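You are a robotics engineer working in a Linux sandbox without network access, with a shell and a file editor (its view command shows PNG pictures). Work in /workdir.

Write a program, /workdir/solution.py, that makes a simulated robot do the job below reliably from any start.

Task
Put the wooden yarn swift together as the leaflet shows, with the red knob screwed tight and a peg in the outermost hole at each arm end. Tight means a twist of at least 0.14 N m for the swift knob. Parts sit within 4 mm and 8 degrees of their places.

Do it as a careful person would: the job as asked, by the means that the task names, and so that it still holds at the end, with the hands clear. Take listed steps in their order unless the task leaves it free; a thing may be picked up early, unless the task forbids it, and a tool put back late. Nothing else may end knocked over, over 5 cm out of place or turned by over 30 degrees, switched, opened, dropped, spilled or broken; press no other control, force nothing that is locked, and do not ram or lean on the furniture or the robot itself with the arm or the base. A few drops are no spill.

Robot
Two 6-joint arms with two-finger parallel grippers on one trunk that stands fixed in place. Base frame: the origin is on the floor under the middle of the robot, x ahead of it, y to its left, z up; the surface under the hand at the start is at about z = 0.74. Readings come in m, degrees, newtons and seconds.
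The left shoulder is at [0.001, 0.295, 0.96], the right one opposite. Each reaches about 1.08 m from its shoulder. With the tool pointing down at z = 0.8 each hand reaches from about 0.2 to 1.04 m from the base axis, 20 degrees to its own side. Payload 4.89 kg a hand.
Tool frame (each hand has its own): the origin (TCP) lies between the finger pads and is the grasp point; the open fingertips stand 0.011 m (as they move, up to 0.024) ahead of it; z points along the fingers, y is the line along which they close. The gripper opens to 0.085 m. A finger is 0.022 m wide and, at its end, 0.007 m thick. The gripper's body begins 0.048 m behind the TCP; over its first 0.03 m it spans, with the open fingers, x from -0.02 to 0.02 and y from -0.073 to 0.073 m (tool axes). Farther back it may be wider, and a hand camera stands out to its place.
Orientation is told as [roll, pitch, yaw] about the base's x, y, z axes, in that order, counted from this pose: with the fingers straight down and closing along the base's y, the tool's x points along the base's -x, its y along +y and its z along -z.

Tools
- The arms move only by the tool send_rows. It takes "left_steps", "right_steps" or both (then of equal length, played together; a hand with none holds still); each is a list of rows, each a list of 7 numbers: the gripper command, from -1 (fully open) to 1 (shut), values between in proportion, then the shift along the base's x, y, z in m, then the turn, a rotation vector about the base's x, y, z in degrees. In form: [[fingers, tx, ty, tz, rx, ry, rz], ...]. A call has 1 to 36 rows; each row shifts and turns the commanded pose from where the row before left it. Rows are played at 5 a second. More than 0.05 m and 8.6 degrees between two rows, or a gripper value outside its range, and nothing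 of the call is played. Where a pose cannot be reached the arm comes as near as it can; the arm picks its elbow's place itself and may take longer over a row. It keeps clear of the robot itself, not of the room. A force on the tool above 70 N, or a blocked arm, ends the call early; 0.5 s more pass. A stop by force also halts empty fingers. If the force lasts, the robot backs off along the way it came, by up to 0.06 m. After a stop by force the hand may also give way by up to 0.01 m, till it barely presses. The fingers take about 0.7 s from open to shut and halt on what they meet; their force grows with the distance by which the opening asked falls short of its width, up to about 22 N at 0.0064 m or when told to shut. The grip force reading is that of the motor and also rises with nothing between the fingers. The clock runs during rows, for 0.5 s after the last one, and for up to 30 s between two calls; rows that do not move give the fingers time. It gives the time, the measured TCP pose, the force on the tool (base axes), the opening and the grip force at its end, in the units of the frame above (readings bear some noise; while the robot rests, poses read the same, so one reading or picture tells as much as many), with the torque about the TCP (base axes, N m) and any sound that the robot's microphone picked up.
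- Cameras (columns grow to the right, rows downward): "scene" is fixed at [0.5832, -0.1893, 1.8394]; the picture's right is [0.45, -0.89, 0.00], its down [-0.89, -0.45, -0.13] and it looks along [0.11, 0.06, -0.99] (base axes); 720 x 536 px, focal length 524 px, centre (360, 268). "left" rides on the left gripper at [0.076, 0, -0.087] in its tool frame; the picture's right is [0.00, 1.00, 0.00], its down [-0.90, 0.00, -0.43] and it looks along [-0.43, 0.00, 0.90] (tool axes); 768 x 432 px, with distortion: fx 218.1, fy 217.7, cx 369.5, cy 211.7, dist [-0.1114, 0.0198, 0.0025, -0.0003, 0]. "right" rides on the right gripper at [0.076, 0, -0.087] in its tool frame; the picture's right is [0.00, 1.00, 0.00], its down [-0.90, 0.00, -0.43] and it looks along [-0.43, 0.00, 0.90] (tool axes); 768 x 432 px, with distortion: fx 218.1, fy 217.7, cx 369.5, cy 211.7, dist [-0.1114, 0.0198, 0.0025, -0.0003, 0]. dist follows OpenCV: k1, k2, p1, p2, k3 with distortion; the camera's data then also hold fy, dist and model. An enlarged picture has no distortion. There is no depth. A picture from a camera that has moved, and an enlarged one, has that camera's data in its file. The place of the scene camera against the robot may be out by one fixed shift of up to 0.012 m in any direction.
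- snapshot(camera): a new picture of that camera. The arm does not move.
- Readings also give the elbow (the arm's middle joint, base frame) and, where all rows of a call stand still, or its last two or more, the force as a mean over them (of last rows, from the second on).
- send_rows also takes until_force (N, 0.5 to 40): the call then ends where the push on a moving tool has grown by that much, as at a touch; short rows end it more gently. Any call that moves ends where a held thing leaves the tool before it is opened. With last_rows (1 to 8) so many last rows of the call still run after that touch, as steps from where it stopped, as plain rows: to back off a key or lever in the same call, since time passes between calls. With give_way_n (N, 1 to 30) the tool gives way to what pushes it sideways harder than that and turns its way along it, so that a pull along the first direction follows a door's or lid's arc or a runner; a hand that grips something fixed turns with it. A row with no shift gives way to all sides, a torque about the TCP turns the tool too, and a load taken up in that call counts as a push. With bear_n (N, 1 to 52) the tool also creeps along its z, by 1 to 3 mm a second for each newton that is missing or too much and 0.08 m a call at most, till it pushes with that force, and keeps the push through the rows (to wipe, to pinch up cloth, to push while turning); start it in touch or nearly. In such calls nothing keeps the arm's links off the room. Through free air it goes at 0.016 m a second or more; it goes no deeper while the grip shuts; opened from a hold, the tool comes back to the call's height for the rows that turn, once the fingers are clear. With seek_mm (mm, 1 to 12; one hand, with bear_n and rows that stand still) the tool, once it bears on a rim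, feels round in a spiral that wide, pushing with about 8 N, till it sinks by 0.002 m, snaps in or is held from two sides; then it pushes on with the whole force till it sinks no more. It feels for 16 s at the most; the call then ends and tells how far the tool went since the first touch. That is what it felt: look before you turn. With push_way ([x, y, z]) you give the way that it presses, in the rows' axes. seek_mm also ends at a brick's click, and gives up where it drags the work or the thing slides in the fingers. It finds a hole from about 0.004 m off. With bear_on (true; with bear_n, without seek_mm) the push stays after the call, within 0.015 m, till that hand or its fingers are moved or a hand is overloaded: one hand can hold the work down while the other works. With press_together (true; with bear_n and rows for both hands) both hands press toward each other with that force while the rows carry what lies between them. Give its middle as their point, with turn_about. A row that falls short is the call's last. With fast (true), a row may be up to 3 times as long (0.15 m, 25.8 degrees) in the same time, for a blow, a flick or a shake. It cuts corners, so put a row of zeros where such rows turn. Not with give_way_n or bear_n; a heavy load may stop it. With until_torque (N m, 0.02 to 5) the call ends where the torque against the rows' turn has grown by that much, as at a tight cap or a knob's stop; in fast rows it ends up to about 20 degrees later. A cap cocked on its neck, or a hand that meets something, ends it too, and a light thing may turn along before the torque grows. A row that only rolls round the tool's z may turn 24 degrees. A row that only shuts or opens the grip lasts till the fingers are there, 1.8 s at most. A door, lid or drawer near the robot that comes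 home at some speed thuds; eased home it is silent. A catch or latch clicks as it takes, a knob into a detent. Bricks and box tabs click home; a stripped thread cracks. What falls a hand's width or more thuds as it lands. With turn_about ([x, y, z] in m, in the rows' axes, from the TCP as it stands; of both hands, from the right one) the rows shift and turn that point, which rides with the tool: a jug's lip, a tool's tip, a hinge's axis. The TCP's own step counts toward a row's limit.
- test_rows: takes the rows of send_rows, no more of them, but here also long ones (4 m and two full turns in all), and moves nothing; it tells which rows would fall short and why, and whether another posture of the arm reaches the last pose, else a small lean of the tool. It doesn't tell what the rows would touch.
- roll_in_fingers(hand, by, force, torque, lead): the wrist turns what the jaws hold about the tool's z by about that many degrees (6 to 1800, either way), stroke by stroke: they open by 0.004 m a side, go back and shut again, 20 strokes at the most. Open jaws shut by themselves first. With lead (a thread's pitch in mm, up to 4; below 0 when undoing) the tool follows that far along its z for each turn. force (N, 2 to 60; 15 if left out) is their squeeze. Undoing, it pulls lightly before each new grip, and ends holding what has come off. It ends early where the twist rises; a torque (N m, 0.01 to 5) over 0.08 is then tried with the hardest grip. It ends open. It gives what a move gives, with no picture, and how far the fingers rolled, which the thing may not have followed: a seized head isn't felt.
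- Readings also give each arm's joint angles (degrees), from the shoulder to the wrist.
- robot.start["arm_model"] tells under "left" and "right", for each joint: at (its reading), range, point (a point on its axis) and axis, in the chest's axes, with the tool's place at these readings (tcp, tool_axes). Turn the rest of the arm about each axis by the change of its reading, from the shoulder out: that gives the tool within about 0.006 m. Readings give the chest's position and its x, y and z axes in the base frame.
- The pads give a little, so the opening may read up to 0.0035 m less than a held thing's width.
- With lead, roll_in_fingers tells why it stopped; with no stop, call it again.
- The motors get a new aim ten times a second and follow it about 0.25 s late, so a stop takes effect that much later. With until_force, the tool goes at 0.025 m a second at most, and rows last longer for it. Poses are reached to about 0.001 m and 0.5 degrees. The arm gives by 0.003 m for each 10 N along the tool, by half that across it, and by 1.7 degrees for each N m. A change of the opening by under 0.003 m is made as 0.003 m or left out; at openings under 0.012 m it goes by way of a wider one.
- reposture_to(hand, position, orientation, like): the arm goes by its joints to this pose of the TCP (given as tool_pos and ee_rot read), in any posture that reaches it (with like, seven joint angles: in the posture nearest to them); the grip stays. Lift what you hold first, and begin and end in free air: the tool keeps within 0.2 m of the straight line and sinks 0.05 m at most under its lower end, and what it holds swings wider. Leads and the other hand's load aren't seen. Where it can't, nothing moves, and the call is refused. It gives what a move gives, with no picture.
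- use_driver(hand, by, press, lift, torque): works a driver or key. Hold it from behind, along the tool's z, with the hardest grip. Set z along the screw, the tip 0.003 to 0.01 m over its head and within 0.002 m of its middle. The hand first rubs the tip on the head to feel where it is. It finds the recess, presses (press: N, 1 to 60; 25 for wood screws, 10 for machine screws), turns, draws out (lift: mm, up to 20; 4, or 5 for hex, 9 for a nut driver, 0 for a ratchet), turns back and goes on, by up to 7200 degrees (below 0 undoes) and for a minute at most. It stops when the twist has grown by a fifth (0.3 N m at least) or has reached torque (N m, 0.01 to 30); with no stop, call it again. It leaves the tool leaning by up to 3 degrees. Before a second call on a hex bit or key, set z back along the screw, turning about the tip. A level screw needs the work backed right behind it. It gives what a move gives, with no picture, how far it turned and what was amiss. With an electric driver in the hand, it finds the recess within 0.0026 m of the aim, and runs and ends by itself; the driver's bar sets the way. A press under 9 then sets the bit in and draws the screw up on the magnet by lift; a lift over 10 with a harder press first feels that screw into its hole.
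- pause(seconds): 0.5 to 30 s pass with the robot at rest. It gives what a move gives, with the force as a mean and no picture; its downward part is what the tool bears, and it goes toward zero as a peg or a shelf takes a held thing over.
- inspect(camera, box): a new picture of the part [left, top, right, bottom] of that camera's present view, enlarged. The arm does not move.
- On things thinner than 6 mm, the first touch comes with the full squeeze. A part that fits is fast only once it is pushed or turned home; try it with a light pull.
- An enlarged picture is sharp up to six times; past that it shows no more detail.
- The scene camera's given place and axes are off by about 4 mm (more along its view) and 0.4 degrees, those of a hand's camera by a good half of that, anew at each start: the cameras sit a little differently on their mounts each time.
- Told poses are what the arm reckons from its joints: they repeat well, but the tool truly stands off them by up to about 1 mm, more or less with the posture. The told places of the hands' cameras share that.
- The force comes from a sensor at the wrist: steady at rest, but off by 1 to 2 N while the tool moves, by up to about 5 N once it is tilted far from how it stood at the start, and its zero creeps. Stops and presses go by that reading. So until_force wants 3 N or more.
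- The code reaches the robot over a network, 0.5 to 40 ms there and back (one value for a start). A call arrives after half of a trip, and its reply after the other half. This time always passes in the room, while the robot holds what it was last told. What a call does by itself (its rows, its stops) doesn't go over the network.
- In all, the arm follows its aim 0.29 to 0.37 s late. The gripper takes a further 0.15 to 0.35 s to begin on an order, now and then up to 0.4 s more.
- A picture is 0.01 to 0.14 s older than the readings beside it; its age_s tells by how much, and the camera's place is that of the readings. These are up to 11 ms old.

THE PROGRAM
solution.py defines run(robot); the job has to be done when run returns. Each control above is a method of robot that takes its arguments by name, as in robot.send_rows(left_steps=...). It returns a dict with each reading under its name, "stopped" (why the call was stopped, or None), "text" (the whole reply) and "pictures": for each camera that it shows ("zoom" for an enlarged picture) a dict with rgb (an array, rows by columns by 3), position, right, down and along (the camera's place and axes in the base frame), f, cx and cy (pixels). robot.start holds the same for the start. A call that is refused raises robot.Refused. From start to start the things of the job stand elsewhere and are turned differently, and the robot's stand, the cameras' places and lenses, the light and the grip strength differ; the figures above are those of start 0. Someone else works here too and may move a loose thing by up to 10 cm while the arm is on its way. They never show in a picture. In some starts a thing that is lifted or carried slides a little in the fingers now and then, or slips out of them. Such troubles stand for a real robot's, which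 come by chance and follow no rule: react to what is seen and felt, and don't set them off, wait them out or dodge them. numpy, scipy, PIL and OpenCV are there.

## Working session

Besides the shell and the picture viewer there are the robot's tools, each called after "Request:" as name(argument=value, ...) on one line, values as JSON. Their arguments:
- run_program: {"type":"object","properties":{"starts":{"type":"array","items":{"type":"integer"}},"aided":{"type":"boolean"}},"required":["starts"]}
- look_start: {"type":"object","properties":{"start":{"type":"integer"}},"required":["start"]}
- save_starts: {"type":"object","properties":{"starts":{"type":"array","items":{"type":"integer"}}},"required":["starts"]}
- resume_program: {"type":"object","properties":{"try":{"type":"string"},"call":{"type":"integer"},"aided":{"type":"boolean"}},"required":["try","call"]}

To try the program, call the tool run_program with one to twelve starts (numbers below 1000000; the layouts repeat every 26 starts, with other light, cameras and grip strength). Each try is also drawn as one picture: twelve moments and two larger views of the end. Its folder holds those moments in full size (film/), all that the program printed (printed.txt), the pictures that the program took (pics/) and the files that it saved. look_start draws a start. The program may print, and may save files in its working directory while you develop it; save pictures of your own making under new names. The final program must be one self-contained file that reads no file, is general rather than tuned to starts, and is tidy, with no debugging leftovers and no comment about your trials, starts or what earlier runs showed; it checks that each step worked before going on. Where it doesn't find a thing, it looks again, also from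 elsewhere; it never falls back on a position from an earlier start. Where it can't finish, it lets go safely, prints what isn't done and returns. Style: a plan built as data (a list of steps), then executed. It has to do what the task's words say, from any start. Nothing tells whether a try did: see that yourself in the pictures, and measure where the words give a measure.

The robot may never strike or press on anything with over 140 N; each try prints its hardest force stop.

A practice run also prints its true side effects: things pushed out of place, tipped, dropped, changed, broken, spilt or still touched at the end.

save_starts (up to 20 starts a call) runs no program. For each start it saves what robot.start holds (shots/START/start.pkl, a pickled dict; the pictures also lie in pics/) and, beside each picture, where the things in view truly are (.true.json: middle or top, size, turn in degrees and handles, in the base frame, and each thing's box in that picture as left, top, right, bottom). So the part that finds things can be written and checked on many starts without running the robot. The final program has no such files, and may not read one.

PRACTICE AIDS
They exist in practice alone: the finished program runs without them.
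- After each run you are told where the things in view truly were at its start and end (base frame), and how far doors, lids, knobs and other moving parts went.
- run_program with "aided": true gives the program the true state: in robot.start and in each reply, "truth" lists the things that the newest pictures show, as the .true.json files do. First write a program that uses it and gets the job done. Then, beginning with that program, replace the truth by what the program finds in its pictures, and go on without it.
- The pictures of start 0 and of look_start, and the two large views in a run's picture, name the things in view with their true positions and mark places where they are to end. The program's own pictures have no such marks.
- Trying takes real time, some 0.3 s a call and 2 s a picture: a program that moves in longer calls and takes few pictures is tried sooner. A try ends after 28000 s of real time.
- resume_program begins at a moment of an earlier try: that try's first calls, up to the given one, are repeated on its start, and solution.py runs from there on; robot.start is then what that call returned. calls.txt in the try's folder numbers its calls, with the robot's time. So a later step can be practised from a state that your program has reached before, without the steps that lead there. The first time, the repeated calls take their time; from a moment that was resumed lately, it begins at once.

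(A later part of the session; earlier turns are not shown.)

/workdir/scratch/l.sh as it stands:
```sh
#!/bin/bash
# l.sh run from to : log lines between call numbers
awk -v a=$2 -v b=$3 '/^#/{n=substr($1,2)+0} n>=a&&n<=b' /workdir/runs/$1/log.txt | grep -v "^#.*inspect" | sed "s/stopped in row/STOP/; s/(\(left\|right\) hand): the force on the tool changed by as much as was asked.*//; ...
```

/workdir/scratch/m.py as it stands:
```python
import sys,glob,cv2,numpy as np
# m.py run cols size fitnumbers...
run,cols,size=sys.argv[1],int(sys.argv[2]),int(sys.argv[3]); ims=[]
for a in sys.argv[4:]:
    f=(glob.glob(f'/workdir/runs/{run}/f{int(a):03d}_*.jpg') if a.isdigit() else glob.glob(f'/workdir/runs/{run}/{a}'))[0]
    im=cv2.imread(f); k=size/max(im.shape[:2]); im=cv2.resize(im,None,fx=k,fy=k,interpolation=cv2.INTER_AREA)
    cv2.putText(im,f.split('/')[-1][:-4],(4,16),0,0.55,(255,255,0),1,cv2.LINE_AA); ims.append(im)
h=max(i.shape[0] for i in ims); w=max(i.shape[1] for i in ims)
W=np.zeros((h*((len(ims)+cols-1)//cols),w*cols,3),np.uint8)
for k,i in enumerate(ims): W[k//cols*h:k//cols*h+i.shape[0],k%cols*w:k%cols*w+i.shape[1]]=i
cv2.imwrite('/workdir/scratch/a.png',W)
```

```bash
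cd /workdir; ./scratch/l.sh 047_start32 214 220 170 | grep -v "fit\|TEXT"; echo; ./scratch/l.sh 047_start32 284 295 170 | grep -v "TEXT"; echo; ./scratch/l.sh 048_start31 268 281 170 | grep -v TEXT
```

```text
 SEEK8 WASHER guess [792.4 -222.1] -> [792.7 -299.3 742.8] yaw 86.6 sl 10.1 tilt 10 score 0.95 3s
 GRIP 5.2s ('right', 'washer', 'cost', 1.7, (2.9), 'open', 46, '[795.2 -298.1 766.9] yaw 125.9 sl 6.8')
#215 t461.2 r 13r d[63.7 -216.2 -101.3] -> [794.4 -297.2 812. ] [-6.3, 1.8, -53.7] w61.9 F[-0.2, 0.6, -0.2] T[-0.05, 0.0, 0.02] e70.2
#217 t463.2 r 6r d[1.3 -0.4 -10.1] -> [796.1 -297.7 801.8] [-6.4, 1.8, -58.2] w46.0 F[-0.3, -0.1, 0.3] T[0.04, -0.04, 0.02] e70.0
#218 t465.9 r 10r d[0. 0. -34.9] uf5 -> [796.5 -297.8 768.3] [-6.2, 1.6, -58.2] w46.0 F[0.7, -0.1, 2.9] T[-0.04, -0.03, 0.03] e71.1
#219 t467.6 r 1r d[0. 0. 0.] -> [797.1 -297.1 770.1] [-6.0, 1.6, -58.2] w0.0 F[1.4, 0.4, 6.1] T[0.11, -0.07, 0.02] e71.1
#220 t469.4 r 1r d[0. 0. 0.] -> [796.9 -297.2 769.6] [-6.0, 1.5, -58.2] w46.4 F[0.2, 0.1, 0.0] T[0.02, 0.02, 0.01] e71.2
Trouble: the washer did not come between the fingers as it should
== RECOVER call 220 t 469.4

#284 t600.7 r 9r d[-101.9 147. -68.2] -> [743.7 -157.6 914. ] [-0.2, 0.4, -1.2] w84.8 F[0.0, -0.9, -0.7] T[0.17, 0.01, 0.0] e74.1
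 SEEK35 WASHER guess [789.5 -303.7] -> [790.4 -303.3 744. ] yaw 88.6 sl 14.4 tilt 14 score 0.94 4s
 GRIP 4.1s ('right', 'washer', 'cost', 1.7, (4.6), 'open', 37, '[790.2 -295.6 765.7] yaw 99.2 sl 19.9')
#286 t613.9 r 19r d[45.8 -138.3 -102.5] -> [788.7 -296. 810.9] [-2.9, -19.5, -80.6] w61.9 F[0.0, -0.2, 0.1] T[0.09, 0.02, 0.05] e74.8
 fit36 GROUP #287 [790.7 -302.5 744.6] yaw 91.6 sl 0.0 d[0.3 -0.5 -0.8] score 0.77 body:0.63 hole:0.92
#288 t615.9 r 6r d[1.4 0.8 -10.2] -> [790. -294.8 801. ] [-2.9, -19.5, -77.9] w36.7 F[0.9, -0.5, -0.6] T[0.09, 0.16, 0.0] e75.7
#289 t618.7 r 11r d[0. 0. -35.3] uf5 -> [789.8 -294.7 766.2] [-2.9, -19.5, -77.9] w36.7 F[0.4, -0.6, -0.1] T[0.12, 0.06, 0.03] e76.3
#290 t620.0 r 1r d[0. 0. 0.] -> [789.9 -294.6 766.4] [-2.8, -19.5, -77.9] w30.7 F[1.3, 0.2, 0.6] T[0.09, 0.12, 0.01] e76.3
#291 t621.5 r 4r d[0. 0. 15.] -> [789.9 -294.5 780.9] [-2.9, -19.5, -77.9] w30.7 F[0.2, -0.8, -1.1] T[0.11, 0.04, 0.01] e76.1
#292 t628.8 r 27r d[-5.3 320. 80.2] -> [785.7 25.4 860.9] [0.0, -5.4, 20.4] w30.7 F[-0.3, 0.6, -0.8] T[-0.03, -0.03, 0.0] e53.2
 fit37 WASHER #293 [789. 26.4 835. ] yaw -159.6 sl 1.3 d[1.6 0.1 -1.9] score 0.94 body:0.96 hole:0.92
 HOLD True [-1. -0.5 25.7] [-10.1 -1.2 -179.7]
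 fit38 GROUP #294 [742.8 9.7 739.5] yaw 90.1 sl 0.0 d[0.4 -0.3 -0.5] score 0.72 end:0.85 hole:0.67 lip:0.27 notch:0.77 pin:0.70 side:0.91 sockets:0.88
 fit39 GROUP #294 [742.9 9.6 739.8] yaw 90.0 sl 0.0 d[0.1 0.2 -0.2] score 0.76 hole:0.69 lip:0.91 notch:0.69 side:0.88 sockets:0.62
 fit40 GROUP #294 [742.7 10. 739. ] yaw 90.1 sl 0.0 d[0.2 0.3 -1. ] score 0.93 end:0.90 pin:0.91 side:0.97
 fit41 PIN #294 [742.5 10. 740. ] yaw 90.1 sl 0.0 d[-0.1 -0. -0. ] score 0.89 pin:0.89
#295 t631.4 r 7r d[-46.2 -15.5 1.9] -> [739.8 9.9 862.8] [-0.9, -6.2, 20.5] w0.0 F[0.0, 0.4, -1.5] T[0.0, -0.01, -0.03] STOP 6 (right hand): the held thing left the tool;
Trouble: the washer slipped out of the fingers
== RECOVER call 295 t 631.4

#268 t524.1 r 11r d[0. 0. -35.5] uf5 -> [893.7 -254.6 766.9] [-0.2, -0.2, -0.1] w55.9 F[-0.5, -0.6, 0.5] T[0.12, -0.12, -0.01] e50.1
#269 t526.1 r 1r d[0. 0. 0.] -> [893.7 -254.6 767.1] [-0.2, -0.2, -0.1] w41.5 F[-0.6, -0.5, 0.6] T[0.09, -0.12, -0.01] e50.1
#270 t527.6 r 4r d[0. 0. 15.] -> [893.5 -254.4 781.9] [-0.2, -0.2, -0.1] w41.5 F[0.3, -0.1, -0.1] T[0.04, 0.03, -0.01] e49.8
#271 t531.3 r 14r d[-115.3 184.1 82.8] -> [778.3 -71.1 864.7] [0.1, -0.1, 17.5] w41.5 F[0.4, -0.4, 0.5] T[0.07, 0.05, -0.02] e61.6
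 fit53 SPACER #272 [778.4 -71.7 838.2] yaw 17.5 sl 0.6 d[0.2 -0.6 0.7] score 0.60 body:0.88 hole:0.33
 fit54 SPACER #272 [778.5 -71.7 838.1] yaw 17.5 sl 0.5 d[-0.7 -0.2 0.7] score 0.60 body:0.88 hole:0.33
 fit55 SPACER #272 [778.6 -71.7 838. ] yaw 17.5 sl 0.4 d[-3.3 -0.6 5.6] score 0.62 body:0.87 hole:0.38
 fit56 SPACER #272 [778.7 -71.7 837.9] yaw 17.5 sl 0.4 d[-10.2 -3.5 10.5] score 0.63 body:0.88 hole:0.38
 fit57 SPACER #272 [779.2 -71.5 837.4] yaw 17.5 sl 0.2 d[0.5 0.1 -0.5] score 0.61 body:0.88 hole:0.33
 HOLD True [-0.8 -0.7 26.8] [-0. -0. -0.]
 fit58 GROUP #273 [735.9 -84.2 740.1] yaw -52.2 sl 0.0 d[0.6 -0.4 0.1] score 0.72 hole:0.55 lip:0.54 notch:0.86 pin:0.63 side:0.99
 fit59 PIN #273 [735.8 -84. 740. ] yaw -52.2 sl 0.0 d[-0.2 0.3 0. ] score 0.91 pin:0.91
#274 t534.1 r 7r d[-43.9 -13. 0. ] -> [735. -83.8 864.7] [0.1, -0.1, 17.5] w41.5 F[0.8, -0.2, 0.3] T[0.08, 0.07, -0.01] e72.8
#275 t536.0 r 6r d[-0.3 0.2 -10.3] -> [734.6 -83.7 853.9] [0.1, -0.1, 17.5] w41.5 F[-0.5, -0.3, 0.4] T[0.06, -0.07, 0.01] e73.4
#276 t538.2 r 8r d[0. 0. -8.5] uf4.0 -> [734.6 -83.6 845.9] [0.1, -0.2, 17.5] w41.5 F[0.3, 0.0, 0.8] T[0.03, 0.02, -0.01] e73.7
#277 t542.2 r 17r d[0. 0. -50.3] uf4.0 -> [734.8 -83.4 794.3] [0.1, -0.2, 17.5] w41.5 F[-0.3, -0.2, 0.7] T[0.03, -0.06, 0.01] e75.6
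#278 t544.1 r 6r d[0. 0. -7.] uf4.0 -> [734.9 -83.3 791.1] [0.1, -0.1, 17.5] w41.5 F[-0.6, -0.4, 1.5] T[0.06, -0.1, 0.0] STOP 6 
 LOWER left 0.0 of 59
#279 t545.5 r 1r d[0. 0. 0.] -> [734.9 -83.3 791.1] [0.1, -0.1, 17.5] w55.6 F[-0.1, 0.0, 0.5] T[0.01, -0.06, 0.0] e75.6
#280 t547.6 r 7r d[0. 0. 45.] -> [734.5 -83.2 835.9] [0.1, -0.1, 17.5] w55.6 F[-0.1, -0.2, -0.1] T[0.07, -0.04, -0.02] e74.2
 fit60 GROUP #281 [735.8 -83.9 739.7] yaw -52.2 sl 0.0 d[0.3 -0.2 -0.3] score 0.52 hole:0.04 lip:0.46 notch:0.61 pin:0.69 side:0.78
 fit61 PIN #281 [735.6 -83.9 740. ] yaw -52.2 sl 0.0 d[-0.3 -0. -0. ] score 0.67 pin:0.67
 fit62 SPACER #281 [735.4 -83.9 763.9] yaw -52.2 sl 0.0 d[-0.2 0. -0.1] score 0.42 body:0.85 hole:0.00
 fit63 SPACER #281 [735.4 -83.9 763.9] yaw -52.2 sl 0.0 d[-0.2 0. -5.1] score 0.43 body:0.85 hole:0.00
 fit64 SPACER #281 [735.7 -83.9 768.4] yaw -52.2 sl 0.0 d[0.1 0. -5.6] score 0.29 body:0.34 hole:0.25
Trouble: the spacer is not in its place
== RECOVER call 281 t 547.6
```

```bash
cd /workdir; ./scratch/l.sh 049_start25 426 450 230 | cut -c1-230
```

```text
#426 t1074.3 l 1r d[0. 0. 0.] -> [498.6 518.5 1050.7] [-0.2, 0.1, -0.3] w85.1 F[0.3, 0.3, 0.6] T[-0.02, 0.03, 0.03] e110.1
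 TEXT 
#427 t1075.5 l 3r d[0. 0. 0.] -> [498.6 518.5 1050.7] [-0.2, 0.1, -0.3] w85.1 F[0.1, 0.2, 0.2] T[0.0, 0.0, 0.03] e110.1
#428 t1076.9 r 4r d[0. 0. 9.1] -> [851.3 77.9 912.8] [0.2, -18.0, 28.5] w16.0 F[-0.5, 0.6, 1.0] T[-0.2, 0.04, -0.03] e39.2
#429 t1085.5 r 34r d[-76.9 -638. -57.3] -> [773.7 -559. 861.3] [-0.2, -18.6, 26.9] w15.7 F[-0.3, 2.2, 13.7] T[-0.06, 0.02, 0.0] e92.2
#430 t1086.7 r 3r d[0.8 -1.1 -6. ] -> [774.6 -560. 859.2] [0.1, -17.9, 26.8] w15.7 F[-1.8, 2.7, 22.2] T[0.13, 0.25, 0.03] e91.4
Trouble: the right hand did not get where it was sent (None)
== RECOVER call 430 t 1086.7
#431 t1087.5 l 1r d[0. 0. 0.] -> [498. 518.9 1050.5] [-0.2, 0.1, -0.3] w85.1 F[0.4, -0.2, 1.0] T[0.04, 0.05, 0.03] e110.1
#432 t1088.8 l 3r d[0. 0. 0.] -> [498.1 519. 1050.5] [-0.2, 0.1, -0.3] w85.1 F[0.0, -0.2, 0.6] T[0.04, -0.01, 0.03] e110.1
#433 t1091.6 r 11r d[0. 0. 53.4] -> [774.1 -560.1 901.6] [-0.1, -17.4, 26.8] w15.7 F[0.0, 0.8, 0.5] T[-0.11, 0.01, 0.0] e89.5
#434 t1093.0 r 4r d[0.5 0.1 11. ] -> [774.2 -560. 913.3] [0.2, -17.9, 26.8] w15.7 F[0.0, 0.8, 0.9] T[-0.12, 0.04, -0.02] e89.1
#435 t1102.5 r 36r d[-90.2 730.2 -63.3] -> [684. 169.3 849.8] [0.5, -18.3, 29.7] w15.7 F[-0.4, 0.9, 0.8] T[-0.14, -0.01, -0.01] e66.5
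#436 t1103.5 r 2r d[0. 0. 0.] -> [684. 169.2 849.7] [0.5, -18.2, 29.7] w15.7 F[0.0, 1.4, 0.1] T[-0.19, 0.0, -0.01] e66.5
 fit1 PEG #437 [685.9 170.5 774.3] yaw 29.8 sl 1.5 d[1. 0.9 -0.8] score 0.62 body:0.62
 fit2 PEG #437 [685.7 170.5 774.6] yaw 29.8 sl 1.0 d[-0.7 -0.4 -0.5] score 0.53 body:0.53
 fit3 PEG #437 [685.4 170.5 768.9] yaw 29.8 sl 1.5 d[-0.3 -0. -1.2] score 0.63 body:0.63
 fit4 PEG #437 [683.4 169.5 762.6] yaw 29.9 sl 3.3 d[-2.3 -1.1 -2.5] score 0.70 body:0.70
 HOLD True [27.7 0. 82. ] [-0.4 21.3 0.1]
#438 t1105.1 r 3r d[-3.2 -1.6 12.4] -> [680.8 167.2 862.6] [-0.2, -21.1, 29.9] w15.7 F[0.2, 1.2, 1.0] T[-0.18, 0.08, -0.02] e69.4
#439 t1107.9 r 10r d[0. 0. -27.] uf4.0 -> [681.4 168. 836.9] [0.0, -21.6, 29.9] w15.7 F[0.1, 1.4, 1.4] T[-0.18, 0.04, -0.01] STOP 10 
#440 t1108.7 r 1r d[0. 0. -2.2] uf4.0 -> [681.4 168. 836.9] [0.0, -21.6, 29.9] w15.7 F[-0.3, 1.3, 4.0] T[-0.25, 0.07, -0.02] e70.5
#441 t1110.0 r 10r d[0. 0. -11.] uf4.0 -> [681.4 168. 836.9] [0.0, -21.6, 29.9] w15.7 F[-0.4, 1.3, 1.4] T[-0.17, -0.05, -0.03] STOP 4 
 LOWER left 10.2 of 45
#442 t1111.9 r 6r d[-29.9 -0.1 24.8] -> [651.8 167.2 861.4] [-0.3, -21.3, 40.4] w15.7 F[0.3, 0.5, 0.2] T[-0.06, 0.05, 0.02] e75.2
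 fit5 PEG #443 [653.6 168.2 772.9] yaw 40.2 sl 2.3 d[-1.5 -1.4 -1.5] score 0.81 body:0.81
 fit6 PEG #443 [652.9 167.8 774.4] yaw 40.2 sl 0.2 d[-0.8 -0.4 1.5] score 0.48 body:0.48
 HOLD True [30.4 0.2 81. ] [-0.4 21.3 0.1]
#444 t1113.3 r 3r d[2.3 1.7 -0. ] -> [653.7 169.3 861.4] [-0.4, -21.3, 40.4] w15.7 F[-0.3, 1.0, 0.4] T[-0.15, -0.03, -0.02] e74.6
#445 t1116.1 r 10r d[0. 0. -27.] uf4.0 -> [653.8 169.5 837.2] [-0.3, -21.3, 40.4] w15.7 F[0.6, 1.0, 0.9] T[-0.12, 0.06, 0.03] STOP 10 
#446 t1116.9 r 1r d[0. 0. -2.5] uf4.0 -> [653.8 169.5 837.2] [-0.4, -21.3, 40.4] w15.7 F[-0.3, 0.7, 4.3] T[-0.17, 0.07, 0.01] e75.3
#447 t1118.2 r 12r d[0. 0. -13.5] uf4.0 -> [653.8 169.5 837.2] [-0.4, -21.3, 40.4] w15.7 F[0.4, 1.3, 1.5] T[-0.16, 0.03, 0.01] STOP 4 
 LOWER left 10.5 of 45
#448 t1119.4 r 1r d[0. 0. 0.] -> [653.8 169.4 837.1] [-0.4, -21.3, 40.4] w30.5 F[0.0, 0.6, 0.7] T[-0.09, 0.0, 0.02] e75.3
#449 t1121.4 r 7r d[0. 0. 45.] -> [653.7 169.3 881.7] [-0.4, -21.3, 40.4] w30.5 F[0.1, 1.1, 0.7] T[-0.17, 0.04, -0.02] e73.9
 fit7 PEG #450 [649.3 159.1 740. ] yaw 40.0 sl 0.0 d[0.3 0.7 0. ] score 0.17 body:0.17
Trouble: the peg does not lie as it should
== RECOVER call 450 t 1121.4
```

```bash
cd /workdir; python scratch/m.py 048_start31 3 600 53 62 's032_0*' 's032_2*' 's078_1*' 's014_0*'; ls runs/042_start31/*SPACER.jpg | head -30 | tr '\n' ' '
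```

```text
runs/042_start31/f028_SPACER.jpg runs/042_start31/f088_SPACER.jpg runs/042_start31/f109_SPACER.jpg runs/042_start31/f133_SPACER.jpg runs/042_start31/f144_SPACER.jpg runs/042_start31/s158_0_SPACER.jpg runs/042_start31/s158_1_SPACER.jpg runs/042_start31/s158_2_SPACER.jpg runs/042_start31/s172_0_SPACER.jpg runs/042_start31/s172_1_SPACER.jpg runs/042_start31/s172_2_SPACER.jpg runs/042_start31/s186_0_SPACER.jpg runs/042_start31/s186_1_SPACER.jpg runs/042_start31/s186_2_SPACER.jpg runs/042_start31/s200_0_SPACER.jpg runs/042_start31/s200_1_SPACER.jpg runs/042_start31/s200_2_SPACER.jpg 
```

View /workdir/scratch/a.png

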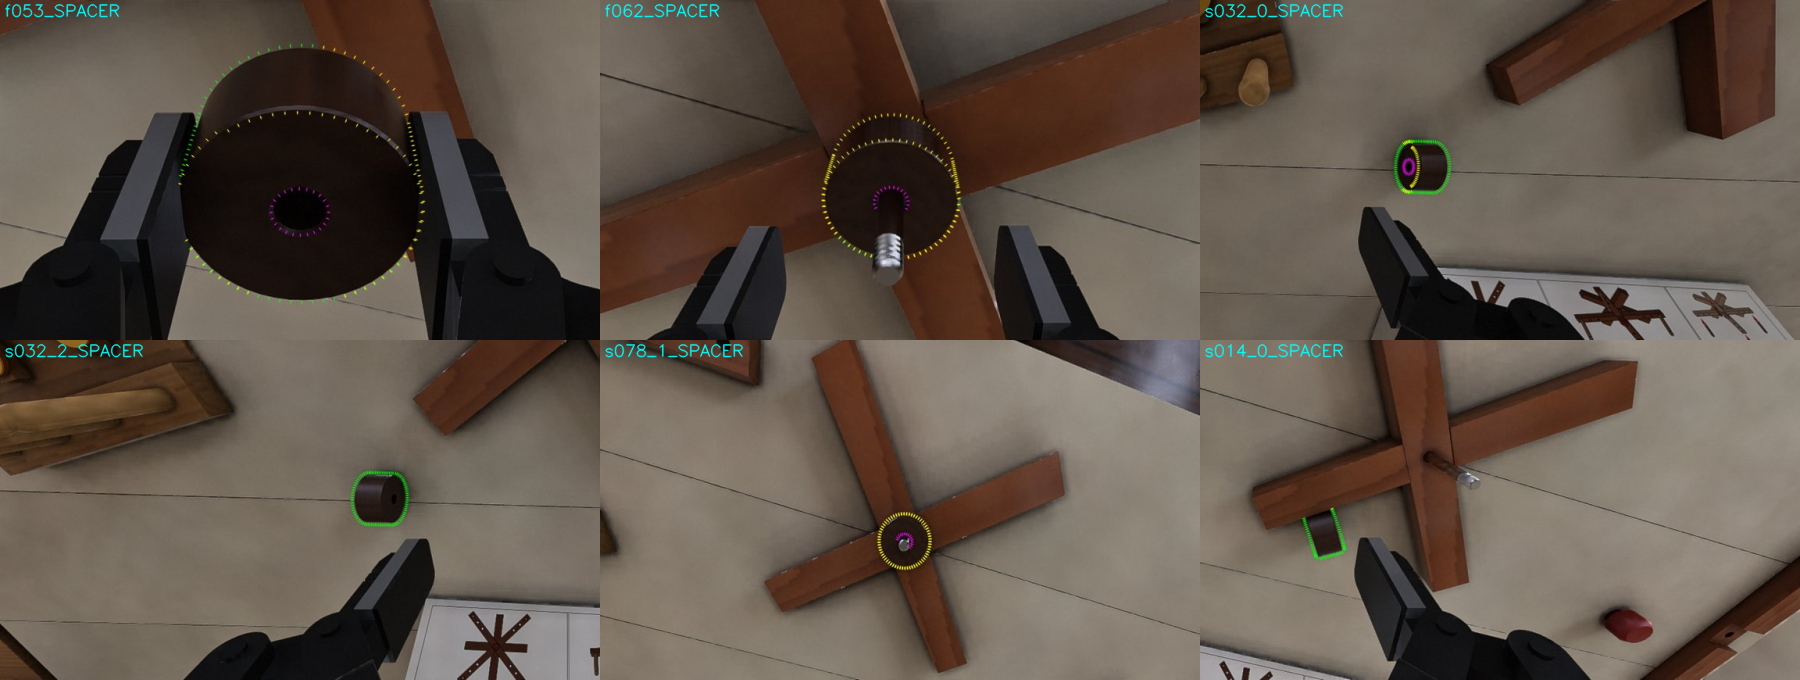

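```bash
cd /workdir && wc -l src/* && cat build.sh && cat src/a_geometry.py src/b_shapes.py
```

```text
   113 src/a_geometry.py
   325 src/b_shapes.py
   270 src/c_vision.py
    88 src/cc_fallen.py
    83 src/d_map.py
   179 src/e_hand.py
   308 src/f_bench.py
   242 src/g_looking.py
   530 src/h_steps.py
    44 src/i_plan.py
  2182 total
#!/bin/bash
# usage: build.sh [final | dev [run_dir step [extra.py]]]
cd /workdir; cat src/*.py > solution.py
if [ "$1" != final ]; then cat scratch/hook.py >> solution.py
 [ -n "$2" ] && [ "$2" != - ] && echo "RESUME = ('/workdir/runs/$2', $3)" >> solution.py
 [ -n "$4" ] && cat $4 >> solution.py
fi
mkdir -p /tmp/b; cd /tmp/b; python /workdir/solution.py
"""Put the wooden yarn swift together as its leaflet shows.

The hand cameras find every part by fitting its outline to the picture. A plan (a list of
steps) then builds the swift on a spot that both arms reach. Each step looks, grips, measures
how the part sits in the fingers, feels it into its seat and checks the result.

Lengths are in metres and angles in degrees. A pose is a 4 x 4 matrix in the base frame.
"""
import copy
import itertools
from collections import namedtuple

import cv2
import numpy as np
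from scipy.spatial.transform import Rotation

MM = 0.001
UP = np.array([0.0, 0.0, 1.0])
TABLE = 0.74


class Trouble(Exception):
    """A step went wrong in a way that another try may mend."""


class Stuck(Exception):
    """The job cannot be carried further."""


# ---------------------------------------------------------------- poses

def pose_of(position=(0, 0, 0), rotation=None):
    pose = np.eye(4)
    pose[:3, 3] = position
    if rotation is not None:
        pose[:3, :3] = rotation
    return pose


def turn(vector):
    """The rotation matrix of a rotation vector."""
    return Rotation.from_rotvec(np.asarray(vector, float), degrees=True).as_matrix()


def turn_between(start, end):
    """The rotation vector that takes one rotation matrix to another."""
    return Rotation.from_matrix(end @ start.T).as_rotvec(degrees=True)


def level(x, y, z, yaw=0.0):
    return pose_of((x, y, z), turn(UP * yaw))


def nudge(pose, step):
    """The pose after a shift and a turn (six numbers) in its own axes."""
    return pose @ pose_of(step[:3], turn(step[3:6]))


def shifted(pose, shift):
    return pose_of(shift) @ pose


def raised(pose, height):
    return shifted(pose, UP * height)


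def inverse(pose):
    return np.linalg.inv(pose)


def apply(pose, points):
    return np.asarray(points, float) @ pose[:3, :3].T + pose[:3, 3]


def unit(vectors):
    return vectors / (np.linalg.norm(vectors, axis=-1, keepdims=True) + 1e-12)


def ramp(values, zero, one):
    return np.clip((values - zero) / (one - zero), 0, 1)


def bearing(vector):
    return np.degrees(np.arctan2(vector[1], vector[0]))


def along(yaw):
    return np.array([np.cos(np.radians(yaw)), np.sin(np.radians(yaw)), 0.0])


def yaw_of(pose):
    return bearing(pose[:3, 0]) if abs(pose[2, 0]) < 0.7 else bearing(pose[:3, 1]) - 90


def wrap(angle, period=360.0):
    return (angle + period / 2) % period - period / 2


def slant(pose):
    """How far the z axis of a pose stands off the vertical."""
    return np.degrees(np.arccos(np.clip(pose[2, 2], -1, 1)))


def quarters_of(pose):
    """By how many quarter turns a pose is rolled about its x axis."""
    return round(np.degrees(np.arctan2(pose[2, 1], pose[2, 2])) / 90)


def apart(a, b):
    """The level distance between two poses."""
    return np.linalg.norm(a[:2, 3] - b[:2, 3])


# ---------------------------------------------------------------- shapes

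# How the colour (log brightness, log red/green, log green/blue) changes on crossing an edge
# outward. ANY takes a change of whatever kind.
ANY, RED, YELLOW, HOLE, PAPER = range(5)
CHANGE = np.array([[0, 0, 0], [0, -2, 0], [0, 0, -1.5], [0.3, 1.4, 0], [-0.8, 1.5, 2]], np.float32)

Edges = namedtuple("Edges", "points tangents outward kinds groups")


def edges_of(points, tangents, outward, kinds, group):
    count = len(points)
    return Edges(points, np.broadcast_to(tangents, (count, 3)), np.broadcast_to(outward, (count, 3)),
                 np.broadcast_to(kinds, count), np.full(count, group, "U8"))


def join(parts):
    return Edges(*(np.concatenate(column) for column in zip(*parts)))


def choose(edges, keep):
    return Edges(*(column[keep] for column in edges))


def line_edge(a, b, outward, kind, group, spacing=4 * MM):
    a, b = np.asarray(a, float), np.asarray(b, float)
    count = max(2, int(np.linalg.norm(b - a) / spacing))
    shares = (np.arange(count) + 0.5) / count
    return edges_of(a + np.outer(shares, b - a), unit(b - a), outward, kind, group)


def ring(radius):
    """Outward and tangent directions round a level circle."""
    angles = np.linspace(0, 2 * np.pi, int(np.clip(radius / MM * 4, 24, 64)), endpoint=False)
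    outward = np.stack([np.cos(angles), np.sin(angles), 0 * angles], 1)
    return outward, np.cross(UP, outward)


def crossing(starts, rays, low, high):
    """The stretch of each ray that lies between the bounds on all the given axes."""
    rays = np.where(np.abs(rays) < 1e-9, 1e-9, rays)
    first, second = (low - starts) / rays, (high - starts) / rays
    return np.minimum(first, second).max(-1), np.maximum(first, second).min(-1)


class Piece:
    """Part of a shape. It may show edges, block the sight and take up room."""

    def outline(self, eye):
        return []

    def hides(self, points, eye):
        return np.zeros(len(points), bool)

    def distance(self, points):
        return np.full(points.shape[:-1], np.inf)


class Block(Piece):
    """A box between two corners."""

    def __init__(self, low, high):
        self.low, self.high = np.array(low) * MM, np.array(high) * MM

    def hides(self, points, eye):
        enter, leave = crossing(points, eye - points, self.low + 0.2 * MM, self.high - 0.2 * MM)
        return np.maximum(enter, 0) < np.minimum(leave, 1)

    def distance(self, points):
        return np.linalg.norm(np.maximum(0, np.maximum(self.low - points, points - self.high)), axis=-1)


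class Prism(Piece):
    """A profile in the x-z plane (counter-clockwise, a group name for each side), drawn along y."""

    def __init__(self, profile, groups, width, kind):
        self.profile, self.groups = np.array(profile, float) * MM, groups
        self.half, self.kind = width * MM / 2, kind

    def outline(self, eye):
        corners = np.insert(self.profile, 1, 0, axis=1)
        runs = np.roll(corners, -1, 0) - corners
        normals = unit(np.cross(runs, [0, 1, 0])) * -1
        facing = np.einsum("ij,ij->i", normals, eye - corners) > 0
        found = []
        for i, (corner, run, group) in enumerate(zip(corners, runs, self.groups)):
            for side in (np.array([0, 1, 0]), np.array([0, -1, 0])):
                start, side_seen = corner + side * self.half, eye @ side > self.half
                if facing[i] or side_seen:
                    kind = ANY if facing[i] and side_seen else self.kind
                    outward = side if facing[i] else normals[i]
                    found.append(line_edge(start, start + run, outward, kind, group))
            convex = runs[i] @ normals[i - 1] < 0
            both = facing[i] and facing[i - 1]
            if both or (convex and (facing[i] or facing[i - 1])):
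                names = {group, self.groups[i - 1]}
                name = "end" if "notch" not in names else "lip" if corner[2] == corners[:, 2].max() else "notch"
                kind = self.kind if name == "end" and not both else ANY
                across = np.array([0, self.half, 0])
                outward = normals[i - 1] if facing[i] else normals[i]
                found.append(line_edge(corner - across, corner + across, outward, kind, name, 2.5 * MM))
        return found


class Lathe(Piece):
    """A turned body on a vertical axis; the profile lists (radius, height) from the bottom up."""

    def __init__(self, profile, kind, group="body", at=(0, 0, 0), creases=()):
        self.profile, self.at = np.array(profile, float) * MM, np.array(at, float) * MM
        self.kind, self.group, self.creases = kind, group, creases

    def hides(self, points, eye):
        starts, rays = points - self.at, eye - points
        a = np.sum(rays[:, :2] ** 2, 1) + 1e-12
        b = np.sum(starts[:, :2] * rays[:, :2], 1)
        hidden = np.zeros(len(points), bool)
        for (r0, z0), (r1, z1) in zip(self.profile, self.profile[1:]):
            if z1 > z0:
                spread = b * b - a * (np.sum(starts[:, :2] ** 2, 1) - (min(r0, r1) - 0.2 * MM) ** 2)
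                root = np.sqrt(np.maximum(spread, 0))
                enter, leave = crossing(starts[:, 2:], rays[:, 2:], z0 + 0.1 * MM, z1 - 0.1 * MM)
                enter, leave = np.maximum(enter, (-b - root) / a), np.minimum(leave, (-b + root) / a)
                hidden |= (spread > 0) & (np.maximum(enter, 0) < np.minimum(leave, 1))
        return hidden

    def distance(self, points):
        local, (radii, heights) = points - self.at, self.profile.T
        beside = np.linalg.norm(local[..., :2], axis=-1) - radii.max()
        beyond = np.maximum(heights[0] - local[..., 2], local[..., 2] - heights[-1])
        return np.hypot(np.maximum(beside, 0), np.maximum(beyond, 0))

    def outline(self, eye):
        eye = eye - self.at
        profile = np.vstack([[0, self.profile[0, 1]], self.profile, [0, self.profile[-1, 1]]])
        runs = np.diff(profile, axis=0)
        normals = unit(np.stack([runs[:, 1], -runs[:, 0]], 1))
        found = []
        for i, (radius, height) in enumerate(self.profile):
            outward, tangents = ring(radius)
            points = outward * radius + UP * height
            faces = [outward * n[0] + UP * n[1] for n in normals[i:i + 2]]
            below, above = (np.sum(face * (eye - points), 1) > 0 for face in faces)
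            rim = (below != above) & (runs[i + 1] @ normals[i] < 0)
            crease = below & above & (i in self.creases)
            edges = edges_of(points + self.at, tangents, faces[0] + faces[1],
                             np.where(rim, self.kind, ANY), self.group)
            found.append(choose(edges, rim | crease))
        for (r0, z0), (r1, z1), (nr, nz) in zip(profile, profile[1:], normals):
            cosine = (r0 - nz * (eye[2] - z0) / nr) / np.hypot(*eye[:2]) if z1 - z0 > 2 * MM else 1
            if abs(cosine) < 1:
                for sign in (1, -1):
                    side = along(bearing(eye) + sign * np.degrees(np.arccos(cosine)))
                    found.append(line_edge(self.at + side * r0 + UP * z0, self.at + side * r1 + UP * z1,
                                           side, self.kind, self.group, 1.5 * MM))
        return found


class Hole(Piece):
    """The round mouth of a hole in a face that looks up (or down, with way = -1)."""

    def __init__(self, at, diameter, group="hole", kind=HOLE, way=1):
        self.at, self.radius = np.array(at, float) * MM, diameter * MM / 2
        self.group, self.kind, self.way = group, kind, way

    def outline(self, eye):
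        outward, tangents = ring(self.radius)
        edges = edges_of(self.at + outward * self.radius, tangents, outward, self.kind, self.group)
        return [edges] if (eye - self.at)[2] * self.way > 0 else []


class Sheet(Piece):
    """A sheet of paper that leans back on a stand."""

    def __init__(self, corners):
        self.corners = np.array(corners, float) * MM

    def outline(self, eye):
        middle = self.corners.mean(0)
        return [line_edge(a, b, unit((a + b) / 2 - middle), PAPER, "body", 8 * MM)
                for a, b in zip(self.corners[:3], self.corners[1:])]

    def distance(self, points):
        top, bottom = self.corners[:2]
        front = unit(np.cross(bottom - top, [0, 1, 0])) * -1
        gaps = [(points - bottom) @ front, -points[..., 0], np.abs(points[..., 1]) - top[1], points[..., 2] - top[2]]
        return np.maximum(np.max(gaps, 0), 0)


class Shape:
    """A rigid thing: its pieces, and the size of the upright box round it (x, y, height)."""

    def __init__(self, size, *pieces, round_=False):
        self.size, self.pieces, self.round = np.array(size, float) * MM, pieces, round_
        self.height = self.size[2]
        self.middle = UP * self.height / 2

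    def hides(self, pose, points, eye):
        back = inverse(pose)
        points, eye = apply(back, points), apply(back, eye)
        return np.any([piece.hides(points, eye) for piece in self.pieces], 0)

    def outline(self, pose, eye):
        """The edges seen from the eye, in the thing's own axes."""
        near = apply(inverse(pose), eye)
        edges = join([edge for piece in self.pieces for edge in piece.outline(near)])
        return choose(edges, ~self.hides(pose, apply(pose, edges.points), eye))

    def distance(self, pose, points):
        points = apply(inverse(pose), points)
        return np.min([piece.distance(points) for piece in self.pieces], 0)

    def hull(self):
        """Points along the edges of the box round the thing, or round its rims."""
        if self.round:
            rim = ring(self.size[0] / 2)[0][::4] * self.size[0] / 2
        else:
            xs, half = np.linspace(-0.5, 0.5, int(self.size[0] / 0.01)) * self.size[0], self.size[1] / 2
            rim = np.array([(x, y, 0) for x in xs for y in (-half, half)])
        return np.vstack([rim + UP * z for z in np.linspace(0, self.height, 2 + int(self.height / 0.025))])

    def width_in(self, hold):
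        """How far apart the fingers are when the thing has some pose in the tool's axes."""
        return self.size[np.argmax(np.abs(hold[1, :3]))]

    def posed(self, middle, rotation):
        """The pose that has the thing's middle at a point."""
        return pose_of(middle, rotation) @ pose_of(-self.middle)


class Member(Piece):
    """A whole shape as a piece of a bigger one."""

    def __init__(self, shape, pose):
        self.shape, self.pose = shape, pose

    def outline(self, eye):
        edges, rotation = self.shape.outline(self.pose, eye), self.pose[:3, :3]
        return [Edges(apply(self.pose, edges.points), edges.tangents @ rotation.T, edges.outward @ rotation.T,
                      np.where(edges.kinds == HOLE, HOLE, ANY), edges.groups)]

    def hides(self, points, eye):
        return self.shape.hides(self.pose, points, eye)


def group(base, members):
    """Several (shape, pose) pairs as one shape that has its origin at the base pose."""
    return Shape((0, 0, 0), *(Member(shape, inverse(base) @ pose) for shape, pose in members))


def bar(length, width, height, notch, notch_up, *extras):
    """A bar along x with a half-lap notch in its middle."""
    end, gap, half = length / 2, notch / 2, height / 2
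    if notch_up:
        profile = [(-end, 0), (end, 0), (end, height), (gap, height), (gap, half), (-gap, half),
                   (-gap, height), (-end, height)]
        groups = ["side", "end", "side", "notch", "notch", "notch", "side", "end"]
    else:
        profile = [(-end, 0), (-gap, 0), (-gap, half), (gap, half), (gap, 0), (end, 0),
                   (end, height), (-end, height)]
        groups = ["side", "notch", "notch", "notch", "side", "end", "side", "end"]
    web = (0, half) if notch_up else (half, height)
    return Shape((length, width, height), Prism(profile, groups, width, RED),
                 Block((-end, -width / 2, 0), (-gap, width / 2, height)),
                 Block((gap, -width / 2, 0), (end, width / 2, height)),
                 Block((-gap - 1, -width / 2, web[0]), (gap + 1, width / 2, web[1])), *extras)


def sockets():
    return [Hole((side * x, 0, 18), 10.7, "sockets") for side in (1, -1) for x in (110, 150, 190)]


# The kit, in millimetres. Each thing has its origin in the middle of its underside.
PIN = Shape((8, 8, 83.3), Lathe([(4, 12), (4, 81.5), (3, 83.3)], ANY, "pin", creases=(2,)), round_=True)
PIN_FOOT = bar(300, 35.75, 24, 36.9, True, *PIN.pieces)
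CROSS_FOOT = bar(300, 35.75, 24, 36.9, False, Hole((0, 0, 24), 9.4))
LOWER_ARM = bar(419.7, 29.8, 18, 30.8, True, Hole((0, 0, 9), 9.1), *sockets())
UPPER_ARM = bar(419.7, 29.8, 18, 30.8, False, Hole((0, 0, 18), 9.1), *sockets())
SPACER = Shape((41.6, 41.6, 22), Lathe([(20.5, 0), (20.8, 0.3), (20.8, 21.7), (20.5, 22)], RED, creases=(3,)),
               Hole((0, 0, 22), 9), round_=True)
WASHER = Shape((32, 32, 3), Lathe([(15.7, 0), (16, 0.3), (16, 2.7), (15.7, 3)], YELLOW),
               Hole((0, 0, 3), 9, kind=ANY), round_=True)
KNOB = Shape((34, 34, 26), Lathe([(10.6, 0), (10.6, 7), (17, 7), (17, 21), (13, 26)], RED, creases=(4,)),
             round_=True)
PEG = Shape((16, 16, 102), Lathe([(3.9, 0), (4.8, 2.3), (4.8, 16), (8, 16), (8, 86), (6.7, 90), (8.3, 96),
                                  (5.8, 102)], ANY), round_=True)
RACK = Shape((104, 200, 22),
             Prism([(-52, 0), (52, 0), (52, 22), (12, 22), (12, 4), (-52, 4)],
                   ["side", "end", "side", "notch", "side", "end"], 200, YELLOW),
             Block((-52, -100, 0), (52, 100, 4)), Block((12, -100, 0), (52, 100, 22)),
             *(Block((-50.5, y - 7, 0), (-8.5, y + 7, 14)) for y in (40, -40)))
RACK_PEGS = [level(32 * MM, y * MM, 6 * MM) for y in (75, 25, -25, -75)]
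RACK_WASHERS = [level(-29.5 * MM, y * MM, 14 * MM) for y in (40, -40)]
LEAFLET = Shape((148, 420, 265), Sheet([(148, 210, 265), (0, 210, 8), (0, -210, 8), (148, -210, 265)]))

PITCH = 1.25 * MM

# How the bars are turned against the pin foot, in the order in which they go on.
YAWS = {PIN_FOOT: 0, CROSS_FOOT: 90, LOWER_ARM: 45, UPPER_ARM: 135}


def reach_of_fingers(opening):
    """How far the fingertips stand ahead of the TCP."""
    return np.interp(opening / MM, [15, 30, 45, 60, 85], [23.6, 22.7, 20.9, 18.0, 10.0]) * MM


def gripper_shape(opening):
    """The gripper as it blocks its own camera's sight, in the tool's axes."""
    inner, tip = opening / MM / 2 - 0.5, reach_of_fingers(opening) / MM + 1
    blocks = [Block((-40, -40, -140), (40, 40, -70)), Block((-21, -40, -75), (21, 40, -46))]
    for side in (1, -1):
        for half, outer, front in ((12.5, inner + 14, tip), (18, 80, tip - 36)):
            near, far = sorted((side * inner, side * outer))
            blocks.append(Block((-half, near, -90), (half, far, front)))
    return Shape((0, 0, 0), *blocks)


def gripper_hull(opening):
    """Balls (x, y, z and radius in the tool's axes) that cover fingers, body, camera and wrist."""
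    inner, tip = opening / MM / 2, reach_of_fingers(opening) / MM
    balls = [(x, side * (inner + share * thick), tip - back, 0)
             for back, half, thick in ((0, 11, 7), (10, 11, 8), (22, 11, 10), (34, 13, 14), (46, 19, 25), (58, 19, 35))
             for x in np.linspace(-half, half, 5) for share in (0, 0.5, 1) for side in (1, -1)]
    balls += [(x, y, z, 8) for x in (-12, 0, 12) for y in np.linspace(-65, 65, 11) for z in (-56, -70)]
    balls += [(0, 0, -115, 45), (0, 0, -150, 45), (0, 0, -190, 48), (0, 0, -242, 65), (80, 0, -98, 33)]
    return np.array(balls) * MM
```

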